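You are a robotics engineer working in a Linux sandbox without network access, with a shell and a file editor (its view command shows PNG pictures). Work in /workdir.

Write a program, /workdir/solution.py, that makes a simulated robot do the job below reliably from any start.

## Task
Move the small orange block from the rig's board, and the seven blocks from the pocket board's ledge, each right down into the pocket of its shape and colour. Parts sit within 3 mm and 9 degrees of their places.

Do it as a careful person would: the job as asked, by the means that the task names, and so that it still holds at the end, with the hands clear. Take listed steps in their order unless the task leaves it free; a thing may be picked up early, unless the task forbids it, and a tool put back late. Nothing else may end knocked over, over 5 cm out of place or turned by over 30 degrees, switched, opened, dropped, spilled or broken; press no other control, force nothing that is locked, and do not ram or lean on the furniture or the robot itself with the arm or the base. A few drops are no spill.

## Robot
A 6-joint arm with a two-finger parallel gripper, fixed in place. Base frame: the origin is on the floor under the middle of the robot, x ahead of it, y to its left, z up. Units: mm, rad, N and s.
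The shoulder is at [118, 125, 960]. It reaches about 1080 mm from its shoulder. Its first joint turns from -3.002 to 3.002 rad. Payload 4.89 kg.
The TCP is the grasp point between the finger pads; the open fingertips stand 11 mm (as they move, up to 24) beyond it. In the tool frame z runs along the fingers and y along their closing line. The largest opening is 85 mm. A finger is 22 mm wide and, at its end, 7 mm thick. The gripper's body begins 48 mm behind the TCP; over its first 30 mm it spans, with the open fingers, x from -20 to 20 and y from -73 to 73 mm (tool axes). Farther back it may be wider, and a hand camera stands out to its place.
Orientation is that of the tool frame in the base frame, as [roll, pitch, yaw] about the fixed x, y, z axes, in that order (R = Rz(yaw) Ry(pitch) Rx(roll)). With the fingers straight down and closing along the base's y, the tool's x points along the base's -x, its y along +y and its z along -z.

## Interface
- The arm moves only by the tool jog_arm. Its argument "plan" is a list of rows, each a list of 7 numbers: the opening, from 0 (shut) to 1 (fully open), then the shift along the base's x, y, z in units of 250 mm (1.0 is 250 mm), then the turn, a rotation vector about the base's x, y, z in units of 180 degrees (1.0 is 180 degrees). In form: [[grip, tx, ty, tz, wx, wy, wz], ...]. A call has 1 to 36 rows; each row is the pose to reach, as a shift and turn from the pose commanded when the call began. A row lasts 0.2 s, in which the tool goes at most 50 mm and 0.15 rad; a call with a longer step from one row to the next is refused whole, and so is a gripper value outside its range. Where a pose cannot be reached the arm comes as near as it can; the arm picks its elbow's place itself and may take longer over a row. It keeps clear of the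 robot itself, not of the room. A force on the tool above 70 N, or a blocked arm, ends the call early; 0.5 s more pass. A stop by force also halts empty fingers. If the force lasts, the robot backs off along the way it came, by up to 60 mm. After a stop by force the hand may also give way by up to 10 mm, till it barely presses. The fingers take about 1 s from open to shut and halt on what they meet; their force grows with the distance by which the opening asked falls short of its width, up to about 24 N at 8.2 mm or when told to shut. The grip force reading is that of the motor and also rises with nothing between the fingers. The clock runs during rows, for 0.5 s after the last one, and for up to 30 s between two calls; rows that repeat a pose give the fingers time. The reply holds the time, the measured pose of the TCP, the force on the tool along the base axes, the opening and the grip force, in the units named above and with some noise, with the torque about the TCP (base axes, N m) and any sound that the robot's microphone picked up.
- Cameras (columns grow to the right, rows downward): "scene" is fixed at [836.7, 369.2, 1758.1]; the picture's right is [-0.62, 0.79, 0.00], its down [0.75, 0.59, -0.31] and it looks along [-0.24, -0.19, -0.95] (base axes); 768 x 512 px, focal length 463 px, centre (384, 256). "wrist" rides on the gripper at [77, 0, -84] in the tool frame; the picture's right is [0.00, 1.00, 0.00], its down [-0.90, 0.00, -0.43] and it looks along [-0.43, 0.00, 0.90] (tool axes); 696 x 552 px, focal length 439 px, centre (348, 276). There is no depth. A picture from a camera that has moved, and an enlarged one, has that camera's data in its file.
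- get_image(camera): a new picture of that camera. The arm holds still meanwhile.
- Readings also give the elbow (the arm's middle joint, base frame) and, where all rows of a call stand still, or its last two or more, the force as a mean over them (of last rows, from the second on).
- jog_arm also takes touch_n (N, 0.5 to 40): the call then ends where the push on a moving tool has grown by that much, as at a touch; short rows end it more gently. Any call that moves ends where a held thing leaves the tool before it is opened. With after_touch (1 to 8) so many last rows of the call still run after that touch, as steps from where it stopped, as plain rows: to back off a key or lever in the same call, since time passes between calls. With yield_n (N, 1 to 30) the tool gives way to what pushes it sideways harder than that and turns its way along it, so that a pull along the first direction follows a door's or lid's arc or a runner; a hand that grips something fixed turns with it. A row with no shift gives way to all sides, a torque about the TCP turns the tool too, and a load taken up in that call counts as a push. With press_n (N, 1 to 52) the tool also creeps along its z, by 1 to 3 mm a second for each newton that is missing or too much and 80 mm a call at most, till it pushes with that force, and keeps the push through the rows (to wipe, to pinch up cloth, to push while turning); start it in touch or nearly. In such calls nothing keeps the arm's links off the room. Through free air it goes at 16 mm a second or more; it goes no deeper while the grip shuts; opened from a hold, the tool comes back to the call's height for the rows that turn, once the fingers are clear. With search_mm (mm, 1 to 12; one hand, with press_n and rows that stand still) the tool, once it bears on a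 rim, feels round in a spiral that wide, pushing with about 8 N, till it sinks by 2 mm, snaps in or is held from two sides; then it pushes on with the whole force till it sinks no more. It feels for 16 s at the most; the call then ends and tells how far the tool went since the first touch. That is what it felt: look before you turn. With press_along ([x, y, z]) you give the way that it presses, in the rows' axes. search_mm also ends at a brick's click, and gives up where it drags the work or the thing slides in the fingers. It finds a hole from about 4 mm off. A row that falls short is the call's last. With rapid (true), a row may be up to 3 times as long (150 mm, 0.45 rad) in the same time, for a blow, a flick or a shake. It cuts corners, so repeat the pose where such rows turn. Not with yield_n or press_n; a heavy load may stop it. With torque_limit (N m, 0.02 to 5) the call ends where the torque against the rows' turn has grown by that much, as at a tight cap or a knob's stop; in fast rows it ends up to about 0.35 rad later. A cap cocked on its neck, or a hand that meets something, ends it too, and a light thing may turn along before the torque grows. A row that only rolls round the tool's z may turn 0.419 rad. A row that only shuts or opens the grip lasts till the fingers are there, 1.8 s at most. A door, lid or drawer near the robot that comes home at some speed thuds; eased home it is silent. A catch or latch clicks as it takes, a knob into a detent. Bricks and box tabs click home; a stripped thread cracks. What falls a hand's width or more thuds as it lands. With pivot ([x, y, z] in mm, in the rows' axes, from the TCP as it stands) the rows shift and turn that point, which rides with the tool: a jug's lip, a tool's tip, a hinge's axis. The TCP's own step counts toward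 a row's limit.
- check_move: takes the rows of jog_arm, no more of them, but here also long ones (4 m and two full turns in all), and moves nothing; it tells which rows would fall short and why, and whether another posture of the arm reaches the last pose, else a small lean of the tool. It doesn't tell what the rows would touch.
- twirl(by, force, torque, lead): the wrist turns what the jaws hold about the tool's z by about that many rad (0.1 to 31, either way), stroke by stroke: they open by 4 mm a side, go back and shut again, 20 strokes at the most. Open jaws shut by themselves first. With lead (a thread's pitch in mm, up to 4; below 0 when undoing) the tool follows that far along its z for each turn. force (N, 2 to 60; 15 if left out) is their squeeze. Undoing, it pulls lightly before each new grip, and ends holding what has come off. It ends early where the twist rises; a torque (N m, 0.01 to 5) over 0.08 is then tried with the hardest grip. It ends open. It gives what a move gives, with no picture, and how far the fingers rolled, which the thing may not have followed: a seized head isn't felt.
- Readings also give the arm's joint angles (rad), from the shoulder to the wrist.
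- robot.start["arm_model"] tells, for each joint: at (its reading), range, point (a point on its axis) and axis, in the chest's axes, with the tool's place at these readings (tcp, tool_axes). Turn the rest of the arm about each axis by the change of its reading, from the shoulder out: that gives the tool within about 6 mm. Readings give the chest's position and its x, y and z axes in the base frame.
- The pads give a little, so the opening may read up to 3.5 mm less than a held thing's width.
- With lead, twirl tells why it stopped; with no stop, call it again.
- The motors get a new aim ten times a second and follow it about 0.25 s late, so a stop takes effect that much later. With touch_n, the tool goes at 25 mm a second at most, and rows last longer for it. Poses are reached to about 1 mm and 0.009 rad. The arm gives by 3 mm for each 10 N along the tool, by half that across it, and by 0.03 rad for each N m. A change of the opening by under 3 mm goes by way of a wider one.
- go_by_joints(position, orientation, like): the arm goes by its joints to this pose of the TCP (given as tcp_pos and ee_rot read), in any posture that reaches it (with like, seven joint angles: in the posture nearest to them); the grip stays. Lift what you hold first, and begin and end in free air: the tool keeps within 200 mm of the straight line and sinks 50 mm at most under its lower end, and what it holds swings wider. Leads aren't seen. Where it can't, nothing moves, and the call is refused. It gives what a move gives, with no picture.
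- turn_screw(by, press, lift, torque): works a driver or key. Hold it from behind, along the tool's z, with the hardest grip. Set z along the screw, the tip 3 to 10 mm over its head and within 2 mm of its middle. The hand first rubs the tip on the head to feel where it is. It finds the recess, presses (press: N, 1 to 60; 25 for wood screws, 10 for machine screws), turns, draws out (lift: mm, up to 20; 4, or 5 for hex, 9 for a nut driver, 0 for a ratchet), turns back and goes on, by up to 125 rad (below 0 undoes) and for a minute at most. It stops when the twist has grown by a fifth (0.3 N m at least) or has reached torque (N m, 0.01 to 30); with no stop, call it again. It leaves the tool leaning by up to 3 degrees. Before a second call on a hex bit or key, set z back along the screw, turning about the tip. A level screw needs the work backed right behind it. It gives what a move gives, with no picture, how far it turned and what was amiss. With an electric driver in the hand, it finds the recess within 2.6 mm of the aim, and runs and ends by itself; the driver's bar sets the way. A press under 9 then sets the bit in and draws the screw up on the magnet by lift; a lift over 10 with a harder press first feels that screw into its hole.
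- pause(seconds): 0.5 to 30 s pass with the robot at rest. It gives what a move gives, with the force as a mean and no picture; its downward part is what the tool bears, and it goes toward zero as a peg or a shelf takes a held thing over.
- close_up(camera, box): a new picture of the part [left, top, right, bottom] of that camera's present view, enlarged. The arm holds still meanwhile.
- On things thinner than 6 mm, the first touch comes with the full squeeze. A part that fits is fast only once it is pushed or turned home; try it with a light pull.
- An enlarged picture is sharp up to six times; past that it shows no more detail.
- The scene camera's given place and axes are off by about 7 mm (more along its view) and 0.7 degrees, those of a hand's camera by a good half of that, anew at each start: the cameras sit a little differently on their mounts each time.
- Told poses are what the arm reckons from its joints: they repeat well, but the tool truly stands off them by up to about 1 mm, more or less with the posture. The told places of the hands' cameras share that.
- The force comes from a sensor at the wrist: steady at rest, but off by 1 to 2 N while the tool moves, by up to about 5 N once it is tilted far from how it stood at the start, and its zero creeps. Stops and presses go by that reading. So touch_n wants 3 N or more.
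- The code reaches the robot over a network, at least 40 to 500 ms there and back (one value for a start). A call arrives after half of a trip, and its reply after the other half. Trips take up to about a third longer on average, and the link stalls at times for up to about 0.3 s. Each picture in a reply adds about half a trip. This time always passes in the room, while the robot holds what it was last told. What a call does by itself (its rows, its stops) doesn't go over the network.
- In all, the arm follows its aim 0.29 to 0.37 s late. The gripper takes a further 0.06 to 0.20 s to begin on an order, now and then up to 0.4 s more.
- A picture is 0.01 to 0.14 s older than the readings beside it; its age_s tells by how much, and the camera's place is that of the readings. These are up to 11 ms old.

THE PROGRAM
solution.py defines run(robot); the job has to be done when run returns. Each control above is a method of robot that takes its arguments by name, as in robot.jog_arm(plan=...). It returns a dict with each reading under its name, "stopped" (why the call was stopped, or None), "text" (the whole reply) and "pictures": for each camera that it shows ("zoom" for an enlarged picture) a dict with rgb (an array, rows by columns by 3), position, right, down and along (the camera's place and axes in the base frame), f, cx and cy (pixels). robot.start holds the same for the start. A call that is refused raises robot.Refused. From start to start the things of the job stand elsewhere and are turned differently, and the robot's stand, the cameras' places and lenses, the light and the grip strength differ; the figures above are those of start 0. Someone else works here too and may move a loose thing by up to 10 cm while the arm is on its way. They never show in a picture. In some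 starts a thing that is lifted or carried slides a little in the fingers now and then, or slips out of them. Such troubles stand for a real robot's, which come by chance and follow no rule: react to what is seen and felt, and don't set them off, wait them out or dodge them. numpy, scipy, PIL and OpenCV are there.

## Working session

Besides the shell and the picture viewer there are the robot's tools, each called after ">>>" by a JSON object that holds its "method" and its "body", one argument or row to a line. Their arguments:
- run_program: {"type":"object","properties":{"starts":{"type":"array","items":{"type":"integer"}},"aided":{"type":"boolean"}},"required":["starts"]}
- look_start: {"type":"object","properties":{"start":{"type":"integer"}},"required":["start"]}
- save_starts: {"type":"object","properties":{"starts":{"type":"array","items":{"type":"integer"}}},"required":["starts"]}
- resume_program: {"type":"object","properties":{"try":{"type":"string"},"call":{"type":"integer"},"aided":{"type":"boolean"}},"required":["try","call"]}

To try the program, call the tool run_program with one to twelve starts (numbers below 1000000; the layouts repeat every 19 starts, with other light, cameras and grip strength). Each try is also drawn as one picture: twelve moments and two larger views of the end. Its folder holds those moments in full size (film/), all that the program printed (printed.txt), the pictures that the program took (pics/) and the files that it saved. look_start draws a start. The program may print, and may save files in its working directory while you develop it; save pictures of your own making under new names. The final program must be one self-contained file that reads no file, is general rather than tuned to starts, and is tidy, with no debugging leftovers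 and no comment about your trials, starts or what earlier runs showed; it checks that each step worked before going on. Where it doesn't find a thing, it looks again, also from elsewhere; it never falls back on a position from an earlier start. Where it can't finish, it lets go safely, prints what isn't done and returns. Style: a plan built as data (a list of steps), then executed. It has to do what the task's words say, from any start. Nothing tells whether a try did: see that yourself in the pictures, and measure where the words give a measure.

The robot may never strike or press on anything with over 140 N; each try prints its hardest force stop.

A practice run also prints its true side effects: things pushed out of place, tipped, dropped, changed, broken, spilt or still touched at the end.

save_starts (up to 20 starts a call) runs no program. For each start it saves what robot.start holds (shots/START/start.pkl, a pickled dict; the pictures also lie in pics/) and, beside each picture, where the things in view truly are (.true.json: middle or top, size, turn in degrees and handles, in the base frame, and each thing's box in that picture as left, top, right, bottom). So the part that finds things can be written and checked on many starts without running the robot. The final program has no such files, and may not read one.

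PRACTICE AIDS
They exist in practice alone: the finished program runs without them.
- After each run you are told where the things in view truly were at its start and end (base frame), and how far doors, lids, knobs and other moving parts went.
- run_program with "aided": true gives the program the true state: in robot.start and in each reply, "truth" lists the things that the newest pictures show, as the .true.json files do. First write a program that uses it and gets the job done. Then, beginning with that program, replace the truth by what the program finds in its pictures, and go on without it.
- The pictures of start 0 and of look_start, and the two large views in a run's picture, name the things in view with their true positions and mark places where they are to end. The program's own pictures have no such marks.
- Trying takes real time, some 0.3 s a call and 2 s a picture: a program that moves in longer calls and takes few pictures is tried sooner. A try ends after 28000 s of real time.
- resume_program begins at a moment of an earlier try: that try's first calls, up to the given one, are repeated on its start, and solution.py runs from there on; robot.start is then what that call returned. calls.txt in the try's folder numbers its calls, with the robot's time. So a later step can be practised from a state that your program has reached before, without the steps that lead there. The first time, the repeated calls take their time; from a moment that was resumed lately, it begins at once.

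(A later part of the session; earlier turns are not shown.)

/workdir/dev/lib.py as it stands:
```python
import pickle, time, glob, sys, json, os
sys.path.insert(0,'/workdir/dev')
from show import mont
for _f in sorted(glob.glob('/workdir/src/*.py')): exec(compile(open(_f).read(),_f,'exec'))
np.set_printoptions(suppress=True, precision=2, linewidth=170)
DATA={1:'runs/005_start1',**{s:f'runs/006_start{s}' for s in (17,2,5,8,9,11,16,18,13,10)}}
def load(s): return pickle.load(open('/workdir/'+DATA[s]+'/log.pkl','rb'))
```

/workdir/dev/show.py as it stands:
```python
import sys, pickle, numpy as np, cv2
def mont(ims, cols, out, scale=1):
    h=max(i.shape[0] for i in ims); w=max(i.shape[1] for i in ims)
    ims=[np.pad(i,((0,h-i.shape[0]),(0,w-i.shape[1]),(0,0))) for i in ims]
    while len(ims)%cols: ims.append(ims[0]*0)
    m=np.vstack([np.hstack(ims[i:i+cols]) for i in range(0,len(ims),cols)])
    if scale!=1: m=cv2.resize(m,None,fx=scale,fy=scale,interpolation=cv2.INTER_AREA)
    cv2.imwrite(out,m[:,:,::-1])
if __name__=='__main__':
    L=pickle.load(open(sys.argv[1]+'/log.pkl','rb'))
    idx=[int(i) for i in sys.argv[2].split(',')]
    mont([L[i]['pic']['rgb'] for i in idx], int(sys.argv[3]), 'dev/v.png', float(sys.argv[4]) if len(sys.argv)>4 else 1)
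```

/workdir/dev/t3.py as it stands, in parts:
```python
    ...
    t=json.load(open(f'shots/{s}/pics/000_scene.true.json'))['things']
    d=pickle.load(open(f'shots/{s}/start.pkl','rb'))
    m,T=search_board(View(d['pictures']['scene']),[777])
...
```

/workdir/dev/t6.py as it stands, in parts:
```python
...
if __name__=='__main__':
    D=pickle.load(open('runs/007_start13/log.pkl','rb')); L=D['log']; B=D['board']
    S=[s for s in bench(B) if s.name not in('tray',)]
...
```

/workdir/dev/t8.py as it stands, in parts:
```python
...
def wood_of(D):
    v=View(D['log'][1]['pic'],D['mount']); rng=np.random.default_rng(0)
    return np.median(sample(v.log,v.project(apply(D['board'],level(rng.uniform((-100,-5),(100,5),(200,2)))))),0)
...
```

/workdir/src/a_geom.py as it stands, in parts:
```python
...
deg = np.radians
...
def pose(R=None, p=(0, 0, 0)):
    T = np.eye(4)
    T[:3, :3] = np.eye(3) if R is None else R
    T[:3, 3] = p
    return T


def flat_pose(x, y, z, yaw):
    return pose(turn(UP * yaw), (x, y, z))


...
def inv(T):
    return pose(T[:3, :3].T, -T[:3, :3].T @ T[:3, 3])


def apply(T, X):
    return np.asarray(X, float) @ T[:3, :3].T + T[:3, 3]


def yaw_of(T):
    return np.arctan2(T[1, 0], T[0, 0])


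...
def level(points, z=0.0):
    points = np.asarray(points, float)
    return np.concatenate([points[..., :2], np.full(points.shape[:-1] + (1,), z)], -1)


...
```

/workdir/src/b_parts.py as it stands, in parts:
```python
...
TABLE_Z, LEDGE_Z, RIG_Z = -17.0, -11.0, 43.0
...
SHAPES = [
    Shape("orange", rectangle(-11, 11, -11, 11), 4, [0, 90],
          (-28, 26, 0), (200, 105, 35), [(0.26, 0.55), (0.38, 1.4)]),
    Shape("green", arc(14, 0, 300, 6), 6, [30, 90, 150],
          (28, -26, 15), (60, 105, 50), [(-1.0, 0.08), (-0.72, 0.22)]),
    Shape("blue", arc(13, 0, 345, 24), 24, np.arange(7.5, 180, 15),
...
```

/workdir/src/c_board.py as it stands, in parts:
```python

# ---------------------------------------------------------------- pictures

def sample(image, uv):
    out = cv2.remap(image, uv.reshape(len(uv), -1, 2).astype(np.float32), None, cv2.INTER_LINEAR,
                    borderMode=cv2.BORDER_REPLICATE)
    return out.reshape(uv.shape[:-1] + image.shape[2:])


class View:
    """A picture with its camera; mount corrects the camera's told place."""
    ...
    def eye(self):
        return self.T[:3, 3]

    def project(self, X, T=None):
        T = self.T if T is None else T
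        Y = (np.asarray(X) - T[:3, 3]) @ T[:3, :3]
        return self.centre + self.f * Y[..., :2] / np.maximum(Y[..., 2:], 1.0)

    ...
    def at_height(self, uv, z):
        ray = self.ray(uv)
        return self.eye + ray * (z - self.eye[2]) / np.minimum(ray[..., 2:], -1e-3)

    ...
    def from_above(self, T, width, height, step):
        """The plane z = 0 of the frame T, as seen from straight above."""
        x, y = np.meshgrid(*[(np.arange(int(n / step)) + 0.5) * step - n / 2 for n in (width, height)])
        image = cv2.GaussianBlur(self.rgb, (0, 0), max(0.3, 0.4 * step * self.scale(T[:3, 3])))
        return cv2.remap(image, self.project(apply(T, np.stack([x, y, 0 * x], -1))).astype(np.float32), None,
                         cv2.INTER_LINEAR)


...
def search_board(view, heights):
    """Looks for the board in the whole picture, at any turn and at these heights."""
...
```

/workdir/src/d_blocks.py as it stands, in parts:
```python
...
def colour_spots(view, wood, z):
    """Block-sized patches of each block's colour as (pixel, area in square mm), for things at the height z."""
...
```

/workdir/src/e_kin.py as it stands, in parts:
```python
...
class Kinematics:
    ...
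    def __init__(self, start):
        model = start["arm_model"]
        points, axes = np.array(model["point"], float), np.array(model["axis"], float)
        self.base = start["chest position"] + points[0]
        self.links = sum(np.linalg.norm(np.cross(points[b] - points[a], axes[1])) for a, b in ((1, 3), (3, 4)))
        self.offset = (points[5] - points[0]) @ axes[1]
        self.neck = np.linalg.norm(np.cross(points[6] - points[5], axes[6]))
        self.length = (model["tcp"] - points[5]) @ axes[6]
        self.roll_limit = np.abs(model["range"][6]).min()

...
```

View /workdir/dev/v.png

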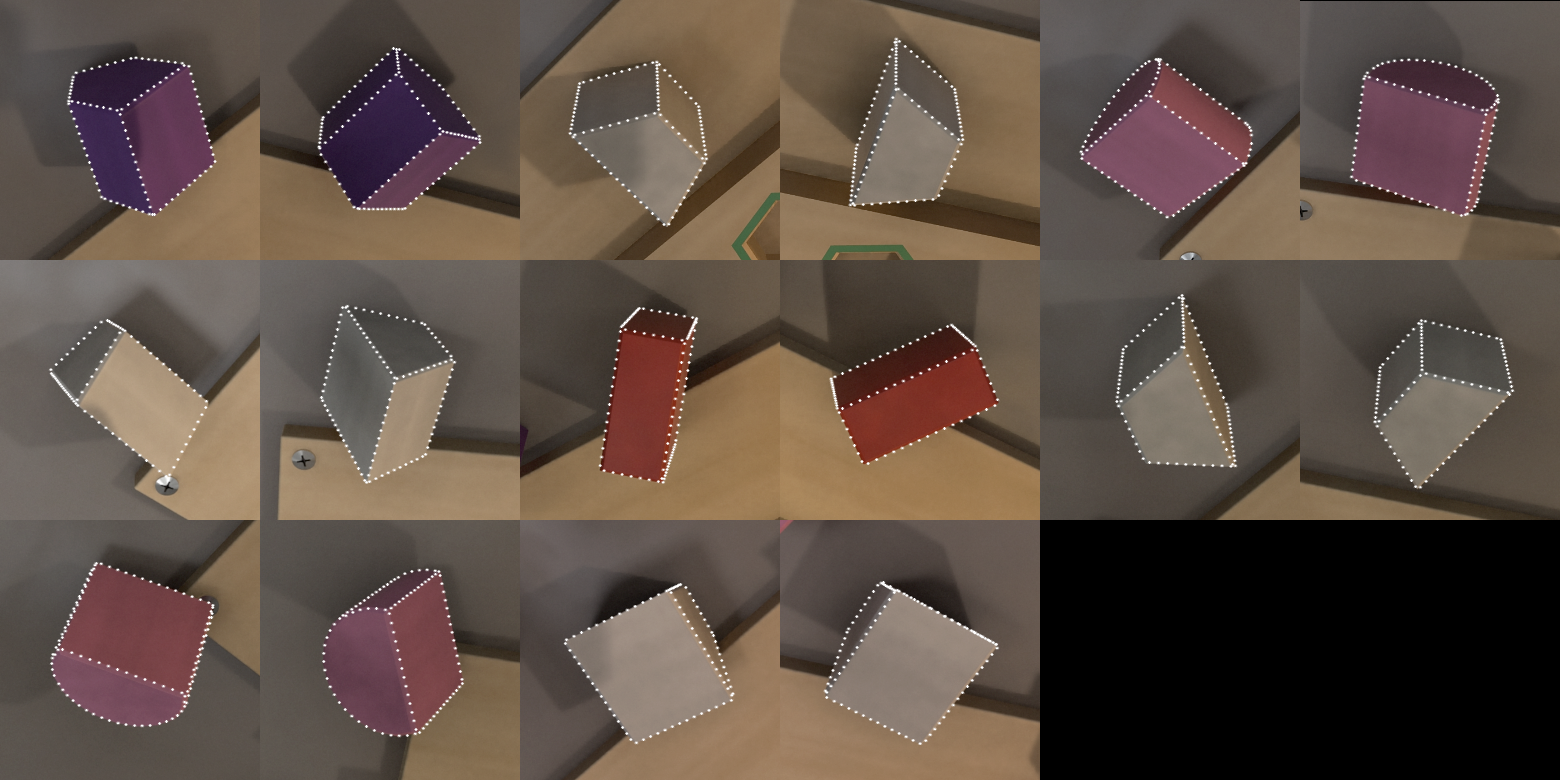

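View /workdir/start0/pics/000_scene.png

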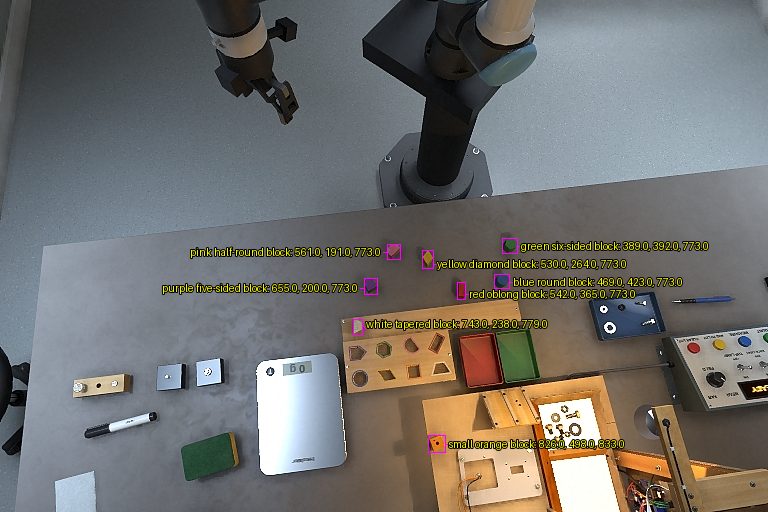

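```bash
cd /workdir; cat > dev/t9.py <<'E'
from lib import *
from t8 import wood_of
ims=[]
for s in DATA:
    D=load(s); B=D['board']; wood=wood_of(D)
    v=View(D['log'][7]['pic'],D['mount'])
    im=v.from_above(B@pose(None,(-130,150,RIG_Z)),360,260,1.0)
    im=np.clip(255*(im/255.)**.7,0,255).astype(np.uint8)
    cv2.line(im,(180+69,0),(180+69,260),(0,255,255),1); cv2.line(im,(0,130-56),(360,130-56),(0,255,255),1)
    im=im[::-1].copy(); cv2.putText(im,str(s),(5,20),0,.7,(255,255,0),2); ims.append(im)
    tr={sh.name:np.array([t for t in D['truth'] if sh.name in t['name'] and 'block' in t['name']][0]['centre']) for sh in SHAPES}
    out=[];seen=set()
    for i,z in ((5,-3),(6,-3),(7,56)):
        v=View(D['log'][i]['pic'],D['mount']); t0=time.time()
        for n,L in colour_spots(v,wood,B[2,3]+z).items():
            for uv,a in L:
                d=np.linalg.norm(v.at_height(uv,tr[n][2])-tr[n])
                if d<15: seen.add(n); out.append(f'{n[:3]}:{d:.0f}/{a:.0f}')
                else: out.append(f'[{n[:3]} {apply(inv(B),v.at_height(uv,B[2,3]+z))[:2].round().astype(int)} {a:.0f}]')
    print(s,'missing',set(tr)-seen,' '.join(out))
    cam=[apply(inv(l['T']),l['pic']['position']) for l in D['log']]
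    A=np.vstack([np.hstack([l['T'][:3,:3],np.eye(3)]) for l in D['log']]); b=np.concatenate([np.array(l['pic']['position'])-l['T'][:3,3] for l in D['log']])
    x=np.linalg.lstsq(A,b,rcond=None)[0]; print('   cam,bias',x,np.std(A@x-b), 'f',D['log'][0]['pic']['f'], (inv(D['log'][0]['T'])@View(D['log'][0]['pic']).told)[:3,2].round(3))
mont(ims,4,'dev/v.png')
E
python dev/t9.py
```

```text
1 missing set() gre:3/702 [gre [-259   58] 2589] blu:2/683 [blu [-428  -21] 470] red:4/716 yel:2/569 whi:13/456 [whi [ 41 -42] 1152] [whi [-326  -30] 972] [whi [138   4] 527] [whi [-409   11] 1298] [whi [46 80] 465] pin:3/1048 [gre [-216  -30] 190] [gre [-228   20] 600] blu:2/871 red:3/1086 [red [-187  -13] 2137] yel:2/680 pur:1/745 whi:7/465 [whi [-185 -153] 284] [whi [-114  -35] 1129] [whi [256 -33] 959] [whi [175 -15] 1438] [whi [346  12] 338] [whi [261  81] 288] pin:2/630 ora:2/755 [ora [-257  225] 996] [whi [98 50] 2346] [whi [-187  213] 863] [whi [-222  210] 1585] [whi [-123  191] 540] [whi [-108  217] 174] [whi [107 217] 393] [whi [-274  250] 526] [whi [174 247] 273] [whi [-141  262] 872] [whi [ 99 300] 395]
   cam,bias [ 76.85   0.04 -84.31   1.05  -0.07   0.95] 0.16327316916252765 f 438.9 [-0.43  0.    0.9 ]
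17 missing set() gre:3/764 [gre [-257   60] 2487] blu:3/709 red:4/658 yel:3/898 pur:4/740 [whi [ 76 -83] 466] [whi [ 64 -33] 1071] [whi [-325  -25] 1099] [whi [137  -7] 356] [whi [-409   22] 1154] [whi [54 78] 721] [whi [-301   91] 151] [gre [-225   36] 234] blu:4/831 pur:2/619 whi:13/427 [whi [-112  -33] 1347] [whi [279 -26] 982] [whi [334 -11] 590] [whi [177 -11] 2368] [whi [276  82] 285] pin:3/799 ora:3/874 [ora [-267  201] 222] [ora [-239  239] 1179] [ora [-300  332] 1873] [gre [-192   42] 311] [gre [-196   55] 209] [red [-149   45] 1706] [whi [91 54] 531] [whi [-89 218] 183] [whi [-267  263] 2010] [whi [179 354] 1989] [whi [-251  386] 2041] [whi [280 412] 1227] [whi [-275  624] 668] [whi [285 645] 229] [whi [263 649] 176]
   cam,bias [ 76.67   0.   -84.62   0.92  -0.3    0.72] 0.15336236392726346 f 438.9 [-0.43 -0.    0.9 ]
2 missing set() gre:2/708 blu:3/712 [blu [-429  -14] 294] red:2/554 [red [-152   32] 106] yel:2/648 pur:5/479 whi:13/450 [whi [ 37 -46] 1096] [whi [-340  -40] 961] [whi [-397  -19] 1099] [whi [132   1] 283] [whi [36 72] 496] [pin [ 106 -103] 96] [gre [-227   13] 158] blu:2/688 red:10/387 [red [-194  -20] 1159] yel:3/628 pur:2/707 whi:8/429 [whi [-121  -53] 1381] [whi [252 -39] 1043] [whi [175 -12] 1724] [whi [327  -5] 570] [whi [255  75] 271] pin:3/1007 ora:2/733 [ora [-243  211] 337] [ora [-259  207] 151] [red [-151  -19] 158] [whi [98 37] 1946] [whi [-191  197] 1046] [whi [-118  195] 992] [whi [-218  196] 93] [whi [103 212] 347] [whi [-91 221] 162] [whi [-263  232] 534] [whi [-144  259] 1826] [whi [167 239] 253] [whi [ 91 292] 415]
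   cam,bias [ 76.82  -0.02 -83.88  -0.12   0.82   1.26] 0.17634397473663832 f 438.9 [-0.43  0.    0.9 ]
5 missing set() gre:1/718 blu:1/712 red:1/559 [red [-143   29] 644] yel:1/528 pur:8/498 [whi [ 51 -43] 1283] [whi [-357  -33] 1103] [whi [-410  -11] 295] [whi [134  -9] 213] [whi [38 75] 419] [whi [-329   69] 162] [whi [65 82] 92] pin:3/1017 blu:1/917 red:2/939 [red [-194  -22] 699] yel:1/749 pur:1/670 [whi [-140  -43] 1521] whi:8/393 [whi [267 -34] 1125] [whi [329 -14] 555] [whi [175 -11] 2111] [whi [256  79] 134] pin:2/962 ora:0/768 [ora [-247  237] 1247] [ora [-264  206] 90] [ora [-306  334] 1193] [gre [-185   46] 137] [gre [-189   57] 130] [red [-146   50] 1412] [whi [93 60] 515] [whi [-101  214] 179] [whi [-278  267] 2387] [whi [-277  363] 2296] [whi [159 294] 102] [whi [213 354] 159] [whi [198 385] 795] [whi [-345  393] 1104] [whi [-185  408] 2056] [whi [270 405] 1216] [whi [133 428] 190] [whi [-322  619] 604] [whi [239 636] 233] [whi [297 635] 147] [whi [269 641] 179] [whi [-411  645] 197]
   cam,bias [ 76.83   0.01 -84.55   0.69  -0.03   0.47] 0.17485209328250706 f 438.9 [-0.43  0.    0.9 ]
8 missing set() gre:3/604 blu:3/701 [blu [-430  -25] 240] red:2/736 yel:3/593 whi:10/501 [whi [ 60 -20] 1209] [whi [-340  -28] 1173] [whi [-409    1] 1416] [whi [128  13] 91] [whi [35 76] 400] [whi [-322   76] 155] [pin [-26 -65] 162] gre:2/893 [gre [-216  -32] 131] [gre [-231   21] 432] blu:2/877 red:2/605 [red [-192  -17] 1683] yel:1/648 pur:4/790 [whi [-170 -182] 409] whi:9/371 [whi [-185 -125] 138] [whi [-129  -30] 1152] [whi [276 -11] 1024] [whi [175  -9] 2221] [whi [327   4] 551] [whi [250  81] 222] pin:4/846 ora:3/867 [ora [-251  219] 751] [gre [-191  -19] 164] [gre [-197   25] 2457] [red [-176  -13] 124] [whi [97 34] 1738] [whi [-188  202] 1254] [whi [-123  193] 689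] [whi [-226  210] 656] [whi [118 227] 486] [whi [-104  220] 180] [whi [155 235] 470] [whi [-270  245] 545] [whi [-143  265] 1166] [whi [ 93 294] 315]
   cam,bias [ 76.69   0.02 -84.5    0.54   0.32   0.58] 0.19223177069877465 f 438.9 [-0.43  0.    0.9 ]
9 missing set() gre:1/614 blu:1/616 red:1/550 yel:2/929 pur:2/717 [whi [ 49 -34] 1434] [whi [-348  -24] 1232] [whi [137   3] 442] [whi [-413    8] 629] [whi [30 75] 496] [whi [-320   71] 237] [whi [-386   82] 169] blu:10/433 red:3/895 [red [-194  -15] 1539] yel:2/518 pur:14/162 [whi [-133  -33] 1578] [whi [265 -24] 1211] whi:12/384 [whi [172 -13] 1654] [whi [337   8] 508] [whi [249  78] 179] pin:2/739 ora:3/857 [ora [-249  217] 792] [gre [-195   22] 2460] [whi [97 43] 2081] [whi [-196  206] 1294] [whi [-124  183] 760] [whi [-223  201] 725] [whi [-102  208] 161] [whi [113 221] 521] [whi [-264  244] 174] [whi [167 242] 374] [whi [-141  255] 1159] [whi [ 91 293] 299]
   cam,bias [ 76.78   0.01 -84.72  -0.83  -0.54   0.39] 0.16511053354245542 f 438.9 [-0.43 -0.    0.9 ]
11 missing set() gre:1/585 blu:2/783 red:1/560 yel:3/872 pur:4/609 whi:10/445 [whi [ 31 -52] 994] [whi [-333  -46] 916] [whi [136  -5] 500] [whi [37 68] 390] [whi [-326   97] 273] gre:9/475 [gre [-211  -34] 102] red:11/343 [red [-191  -22] 1204] pur:3/683 whi:7/459 [whi [-121  -51] 977] [whi [245 -49] 857] [whi [325 -13] 761] [whi [174  -9] 2225] [whi [248  63] 250] pin:3/732 [ora [-222  100] 93] [ora [-244  142] 168] ora:2/853 [whi [100  36] 2065] [whi [-186  191] 1021] [whi [-238  206] 1873] [whi [-135  207] 423] [whi [ 97 205] 274] [whi [172 238] 224] [whi [-160  263] 653] [whi [ 94 297] 285]
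   cam,bias [ 76.89   0.14 -84.08   1.1   -0.52   1.23] 0.16132885394195412 f 438.9 [-0.43  0.    0.9 ]
16 missing set() gre:2/772 blu:3/674 [blu [-429  -30] 400] red:2/774 yel:2/624 pur:1/524 whi:10/808 [whi [ 46 -36] 904] [whi [-328  -32] 999] [whi [-410    8] 1626] [whi [132   1] 334] [whi [54 83] 445] [whi [-327   94] 109] pin:4/1096 [gre [-217  -32] 139] [gre [-229   21] 524] red:3/610 [red [-185  -14] 2437] yel:3/697 pur:2/551 whi:6/787 [whi [-115  -34] 1012] [whi [264 -31] 885] [whi [175 -12] 2122] [whi [329  -6] 647] [whi [270  84] 362] pin:2/687 ora:2/724 [ora [-255  217] 1072] [whi [97 37] 1866] [whi [-221  205] 1692] [whi [-123  186] 573] [whi [-189  213] 788] [whi [-108  212] 172] [whi [109 215] 351] [whi [-273  245] 659] [whi [160 234] 375] [whi [-140  258] 917] [whi [104 300] 385]
   cam,bias [ 76.67   0.08 -84.39   0.68   0.56   0.85] 0.1620305508024534 f 438.9 [-0.43 -0.    0.9 ]
18 missing set() gre:1/765 blu:3/743 [blu [-428  -24] 477] red:2/659 yel:3/1030 pur:6/824 whi:11/470 [whi [ 29 -47] 1673] [whi [-341  -36] 1029] [whi [-408   -5] 892] [whi [135  16] 441] [whi [29 84] 717] [gre [-225   -3] 609] blu:2/946 red:3/641 [red [-193  -20] 1081] yel:2/922 pur:4/612 whi:4/448 [whi [-128  -40] 1222] [whi [253 -24] 1083] [whi [177 -10] 1577] [whi [332  17] 637] [whi [254  95] 236] pin:3/793 ora:2/753 [ora [-198  135] 124] [ora [-242  234] 1285] [ora [-266  200] 258] [ora [-303  327] 1721] [gre [-191   44] 517] [gre [-196   60] 189] [red [-145   47] 2154] [whi [96 62] 650] [whi [-261  186] 102] [whi [-93 213] 168] [whi [-269  264] 1805] [whi [-248  339] 1653] [whi [160 368] 683] [whi [-340  386] 2078] [whi [249 414] 1045] [whi [117 431] 347] [whi [142 484] 195] [whi [188 557] 508]
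   cam,bias [ 76.71  -0.05 -84.75   0.83  -0.15   0.49] 0.17908096293676815 f 438.9 [-0.43 -0.    0.9 ]
13 missing set() gre:2/648 [gre [-235  -27] 1071] [gre [-255   67] 2114] blu:1/728 [blu [-433  -31] 1284] red:3/554 yel:1/756 pur:2/831 whi:10/432 [whi [ 50 -44] 965] [whi [-308  -36] 860] [whi [-411   16] 884] [whi [61 76] 478] pin:6/645 gre:12/281 [gre [-227   -7] 989] blu:2/938 red:3/973 yel:3/589 pur:3/713 whi:4/429 [whi [-95 -38] 829] [whi [265 -39] 901] [whi [324 -18] 546] [whi [174 -12] 2190] [whi [-253   79] 260] [whi [275  77] 382] pin:4/904 ora:1/612 [ora [-181  160] 100] [ora [-278  214] 97] [ora [-262  222] 232] [whi [96 32] 1473] [whi [-170  201] 898] [whi [-221  217] 1916] [whi [-123  195] 321] [whi [110 209] 571] [whi [-114  220] 157] [whi [-281  243] 456] [whi [158 226] 278] [whi [-140  267] 673] [whi [111 299] 423]
   cam,bias [ 76.8   -0.01 -84.57  -0.22   0.72   0.54] 0.1608935302083624 f 438.9 [-0.43 -0.    0.9 ]
10 missing set() gre:1/706 blu:2/760 [blu [-429  -21] 396] red:2/599 yel:2/514 pur:1/666 whi:3/504 [whi [-327  -40] 870] [whi [ 32 -48] 859] [whi [-405    0] 1237] [whi [138  -1] 559] [whi [30 73] 685] [whi [-322   93] 158] pin:14/200 [gre [-226   13] 360] blu:3/720 red:1/897 [red [-188  -16] 1830] yel:2/733 pur:4/674 whi:9/454 [whi [-115  -42] 953] [whi [249 -38] 827] [whi [177 -11] 1613] [whi [337   3] 635] [whi [251  74] 312] pin:2/693 ora:3/782 [ora [-257  215] 1000] [whi [99 41] 2256] [whi [-222  200] 1629] [whi [-124  183] 541] [whi [-109  208] 153] [whi [-194  215] 432] [whi [ 98 209] 293] [whi [-273  241] 394] [whi [134 220] 169] [whi [169 241] 381] [whi [-142  255] 933] [whi [ 91 294] 377]
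   cam,bias [ 76.9   -0.04 -84.15  -0.24  -0.85   0.94] 0.1448080007315357 f 438.9 [-0.43 -0.    0.9 ]
```

View /workdir/dev/v.png

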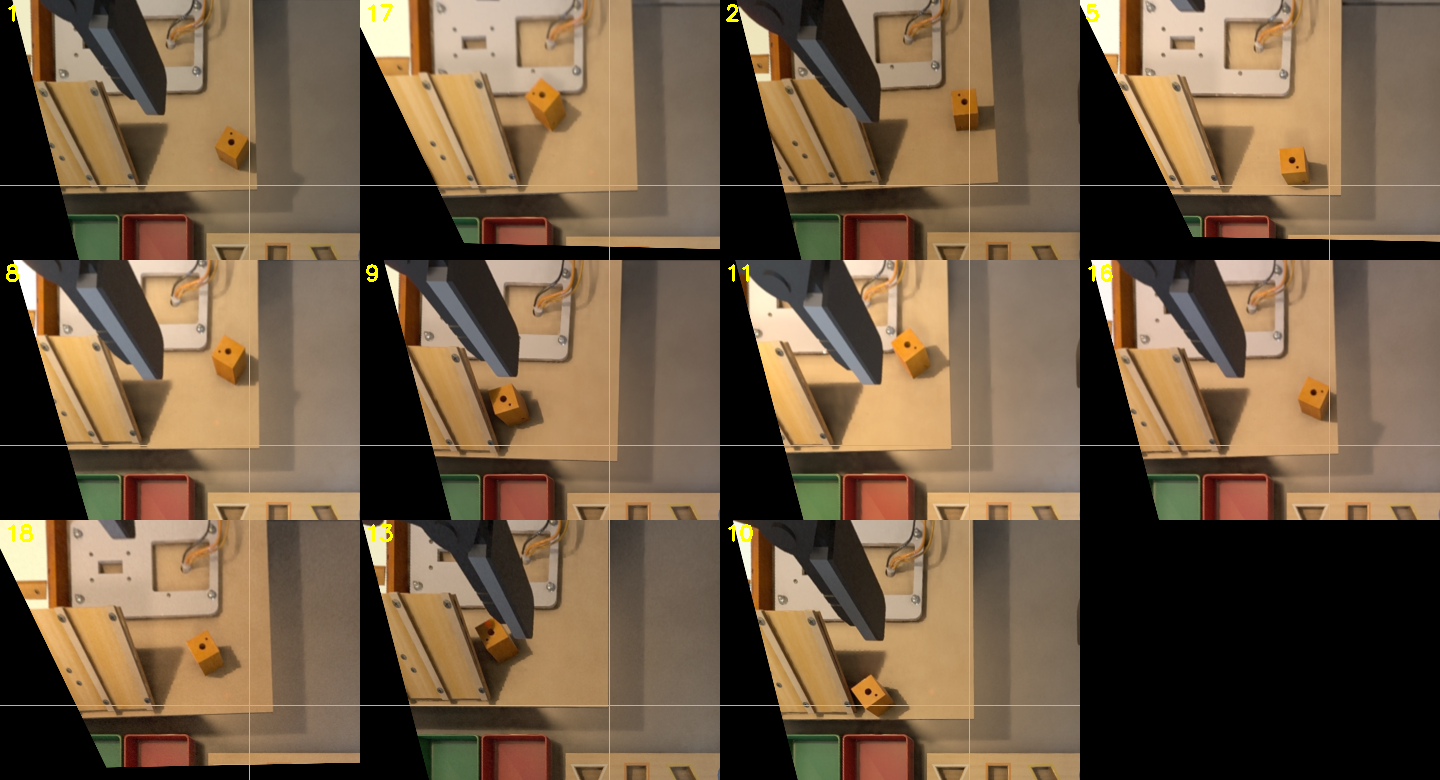

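```bash
cd /workdir
cat >> src/c_board.py <<'E'


def wood_colour(view, board):
    strip = level(np.dstack(np.meshgrid(np.arange(-100, 101, 4), (-4, 0, 4))).reshape(-1, 2))
    return np.median(sample(view.log, view.project(apply(board, strip))), 0)


def rig_corner(view, near):
    """The front right corner of the rig's board, where its wood ends against the table, and the contrast there."""
    right, front = np.zeros((2, 150, 110), np.float32)
    right[5:, -10:-5], right[5:, -5:], front[5:10, :-5], front[:5, :-5] = 1 / 725, -1 / 725, 1 / 525, -1 / 525
    found = []
    for yaw in deg(np.arange(-10, 10.1, 0.5)):
        patch = near @ flat_pose(0, 0, 0, yaw) @ pose(None, (-50, 70, 0))
        warmth = np.log(view.from_above(patch, 220, 250, 1.0) + np.float32(10)) @ np.float32([2, 0, -1])
        steps = [cv2.matchTemplate(warmth, edge, cv2.TM_CCORR).clip(0) for edge in (right, front)]
        _, best, _, (x, y) = cv2.minMaxLoc(np.sqrt(steps[0] * steps[1]))
        found.append((best, patch @ pose(None, (x - 5, y - 120, 0))))
    return max(found, key=lambda f: f[0])
E
cat > dev/t10.py <<'E'
from lib import *
ims=[]
for s in DATA:
    D=load(s); B=D['board']
    v=View(D['log'][7]['pic'],D['mount']); t0=time.time()
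    c,T=rig_corner(v,B@pose(None,(-50,90,RIG_Z))); L=inv(B)@T
    vs=View(pickle.load(open(f'shots/{s}/start.pkl','rb'))['pictures']['scene']); Bs=search_board(vs,[777])[1]
    c2,T2=rig_corner(vs,Bs@pose(None,(-50,90,RIG_Z))); L2=inv(Bs)@T2
    print(s,round(c,2),L[:2,3],np.degrees(yaw_of(L)).round(1),'scene',round(c2,2),L2[:2,3],np.degrees(yaw_of(L2)).round(1))
    im=v.from_above(T@pose(None,(-80,60,0)),360,260,1.0)
    im=np.clip(255*(im/255.)**.7,0,255).astype(np.uint8)
    cv2.line(im,(180+80,0),(180+80,260),(0,255,255),1); cv2.line(im,(0,130-60),(360,130-60),(0,255,255),1)
    im=im[::-1].copy(); cv2.putText(im,str(s),(5,20),0,.7,(255,255,0),2); ims.append(im)
v=View(D['log'][3]['pic'],D['mount']); ims.append(v.from_above(B@SHAPES[0].pocket,54,39,.15)[::-1])
mont(ims,4,'dev/v.png')
D=pickle.load(open('runs/007_start13/log.pkl','rb')); B=D['board']
for i in (5,6,7):
    c,T=rig_corner(View(D['log'][i]['pic'],D['mount']),B@pose(None,(-50,90,RIG_Z))); L=inv(B)@T; print(c,L[:2,3],np.degrees(yaw_of(L)))
E
python dev/t10.py
```

```text
1 0.76 [-53.03  90.92] 1.5 scene 0.37 [-53.07  91.89] 2.0
17 0.88 [-32.01  90.63] 2.0 scene 0.59 [-31.98  89.63] 2.0
2 0.78 [-31.39  97.98] 3.0 scene 0.58 [-34.27  94.97] 3.5
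5 1.35 [-51.31  40.02] -1.5 scene 0.64 [-49.96  85.  ] 0.5
8 0.75 [-50.02  92.  ] 0.5 scene 0.58 [-48.98  91.99] -0.5
9 0.91 [-52.19  79.04] -1.0 scene 0.63 [-52.09  80.02] -0.5
11 0.8 [-78.04  91.27] 1.5 scene 0.67 [-77.02  90.06] 2.0
16 0.73 [-50.89  86.97] 2.0 scene 0.5 [-52.93  87.9 ] 2.0
18 0.89 [-31.12  41.33] 4.5 scene 0.55 [-33.94  88.56] 2.0
13 0.82 [-62.  93.] -0.0 scene 0.57 [-61.03  91.81] 1.0
10 0.8 [-55.92  80.95] 0.5 scene 0.47 [-56.9   78.94] 0.5
0.8815327882766724 [-61.  93.] 4.589588924895261e-16
0.8412891030311584 [-62.  93.] 4.589588924895261e-16
1.0572617053985596 [-62.  94.] 4.589588924895261e-16
```

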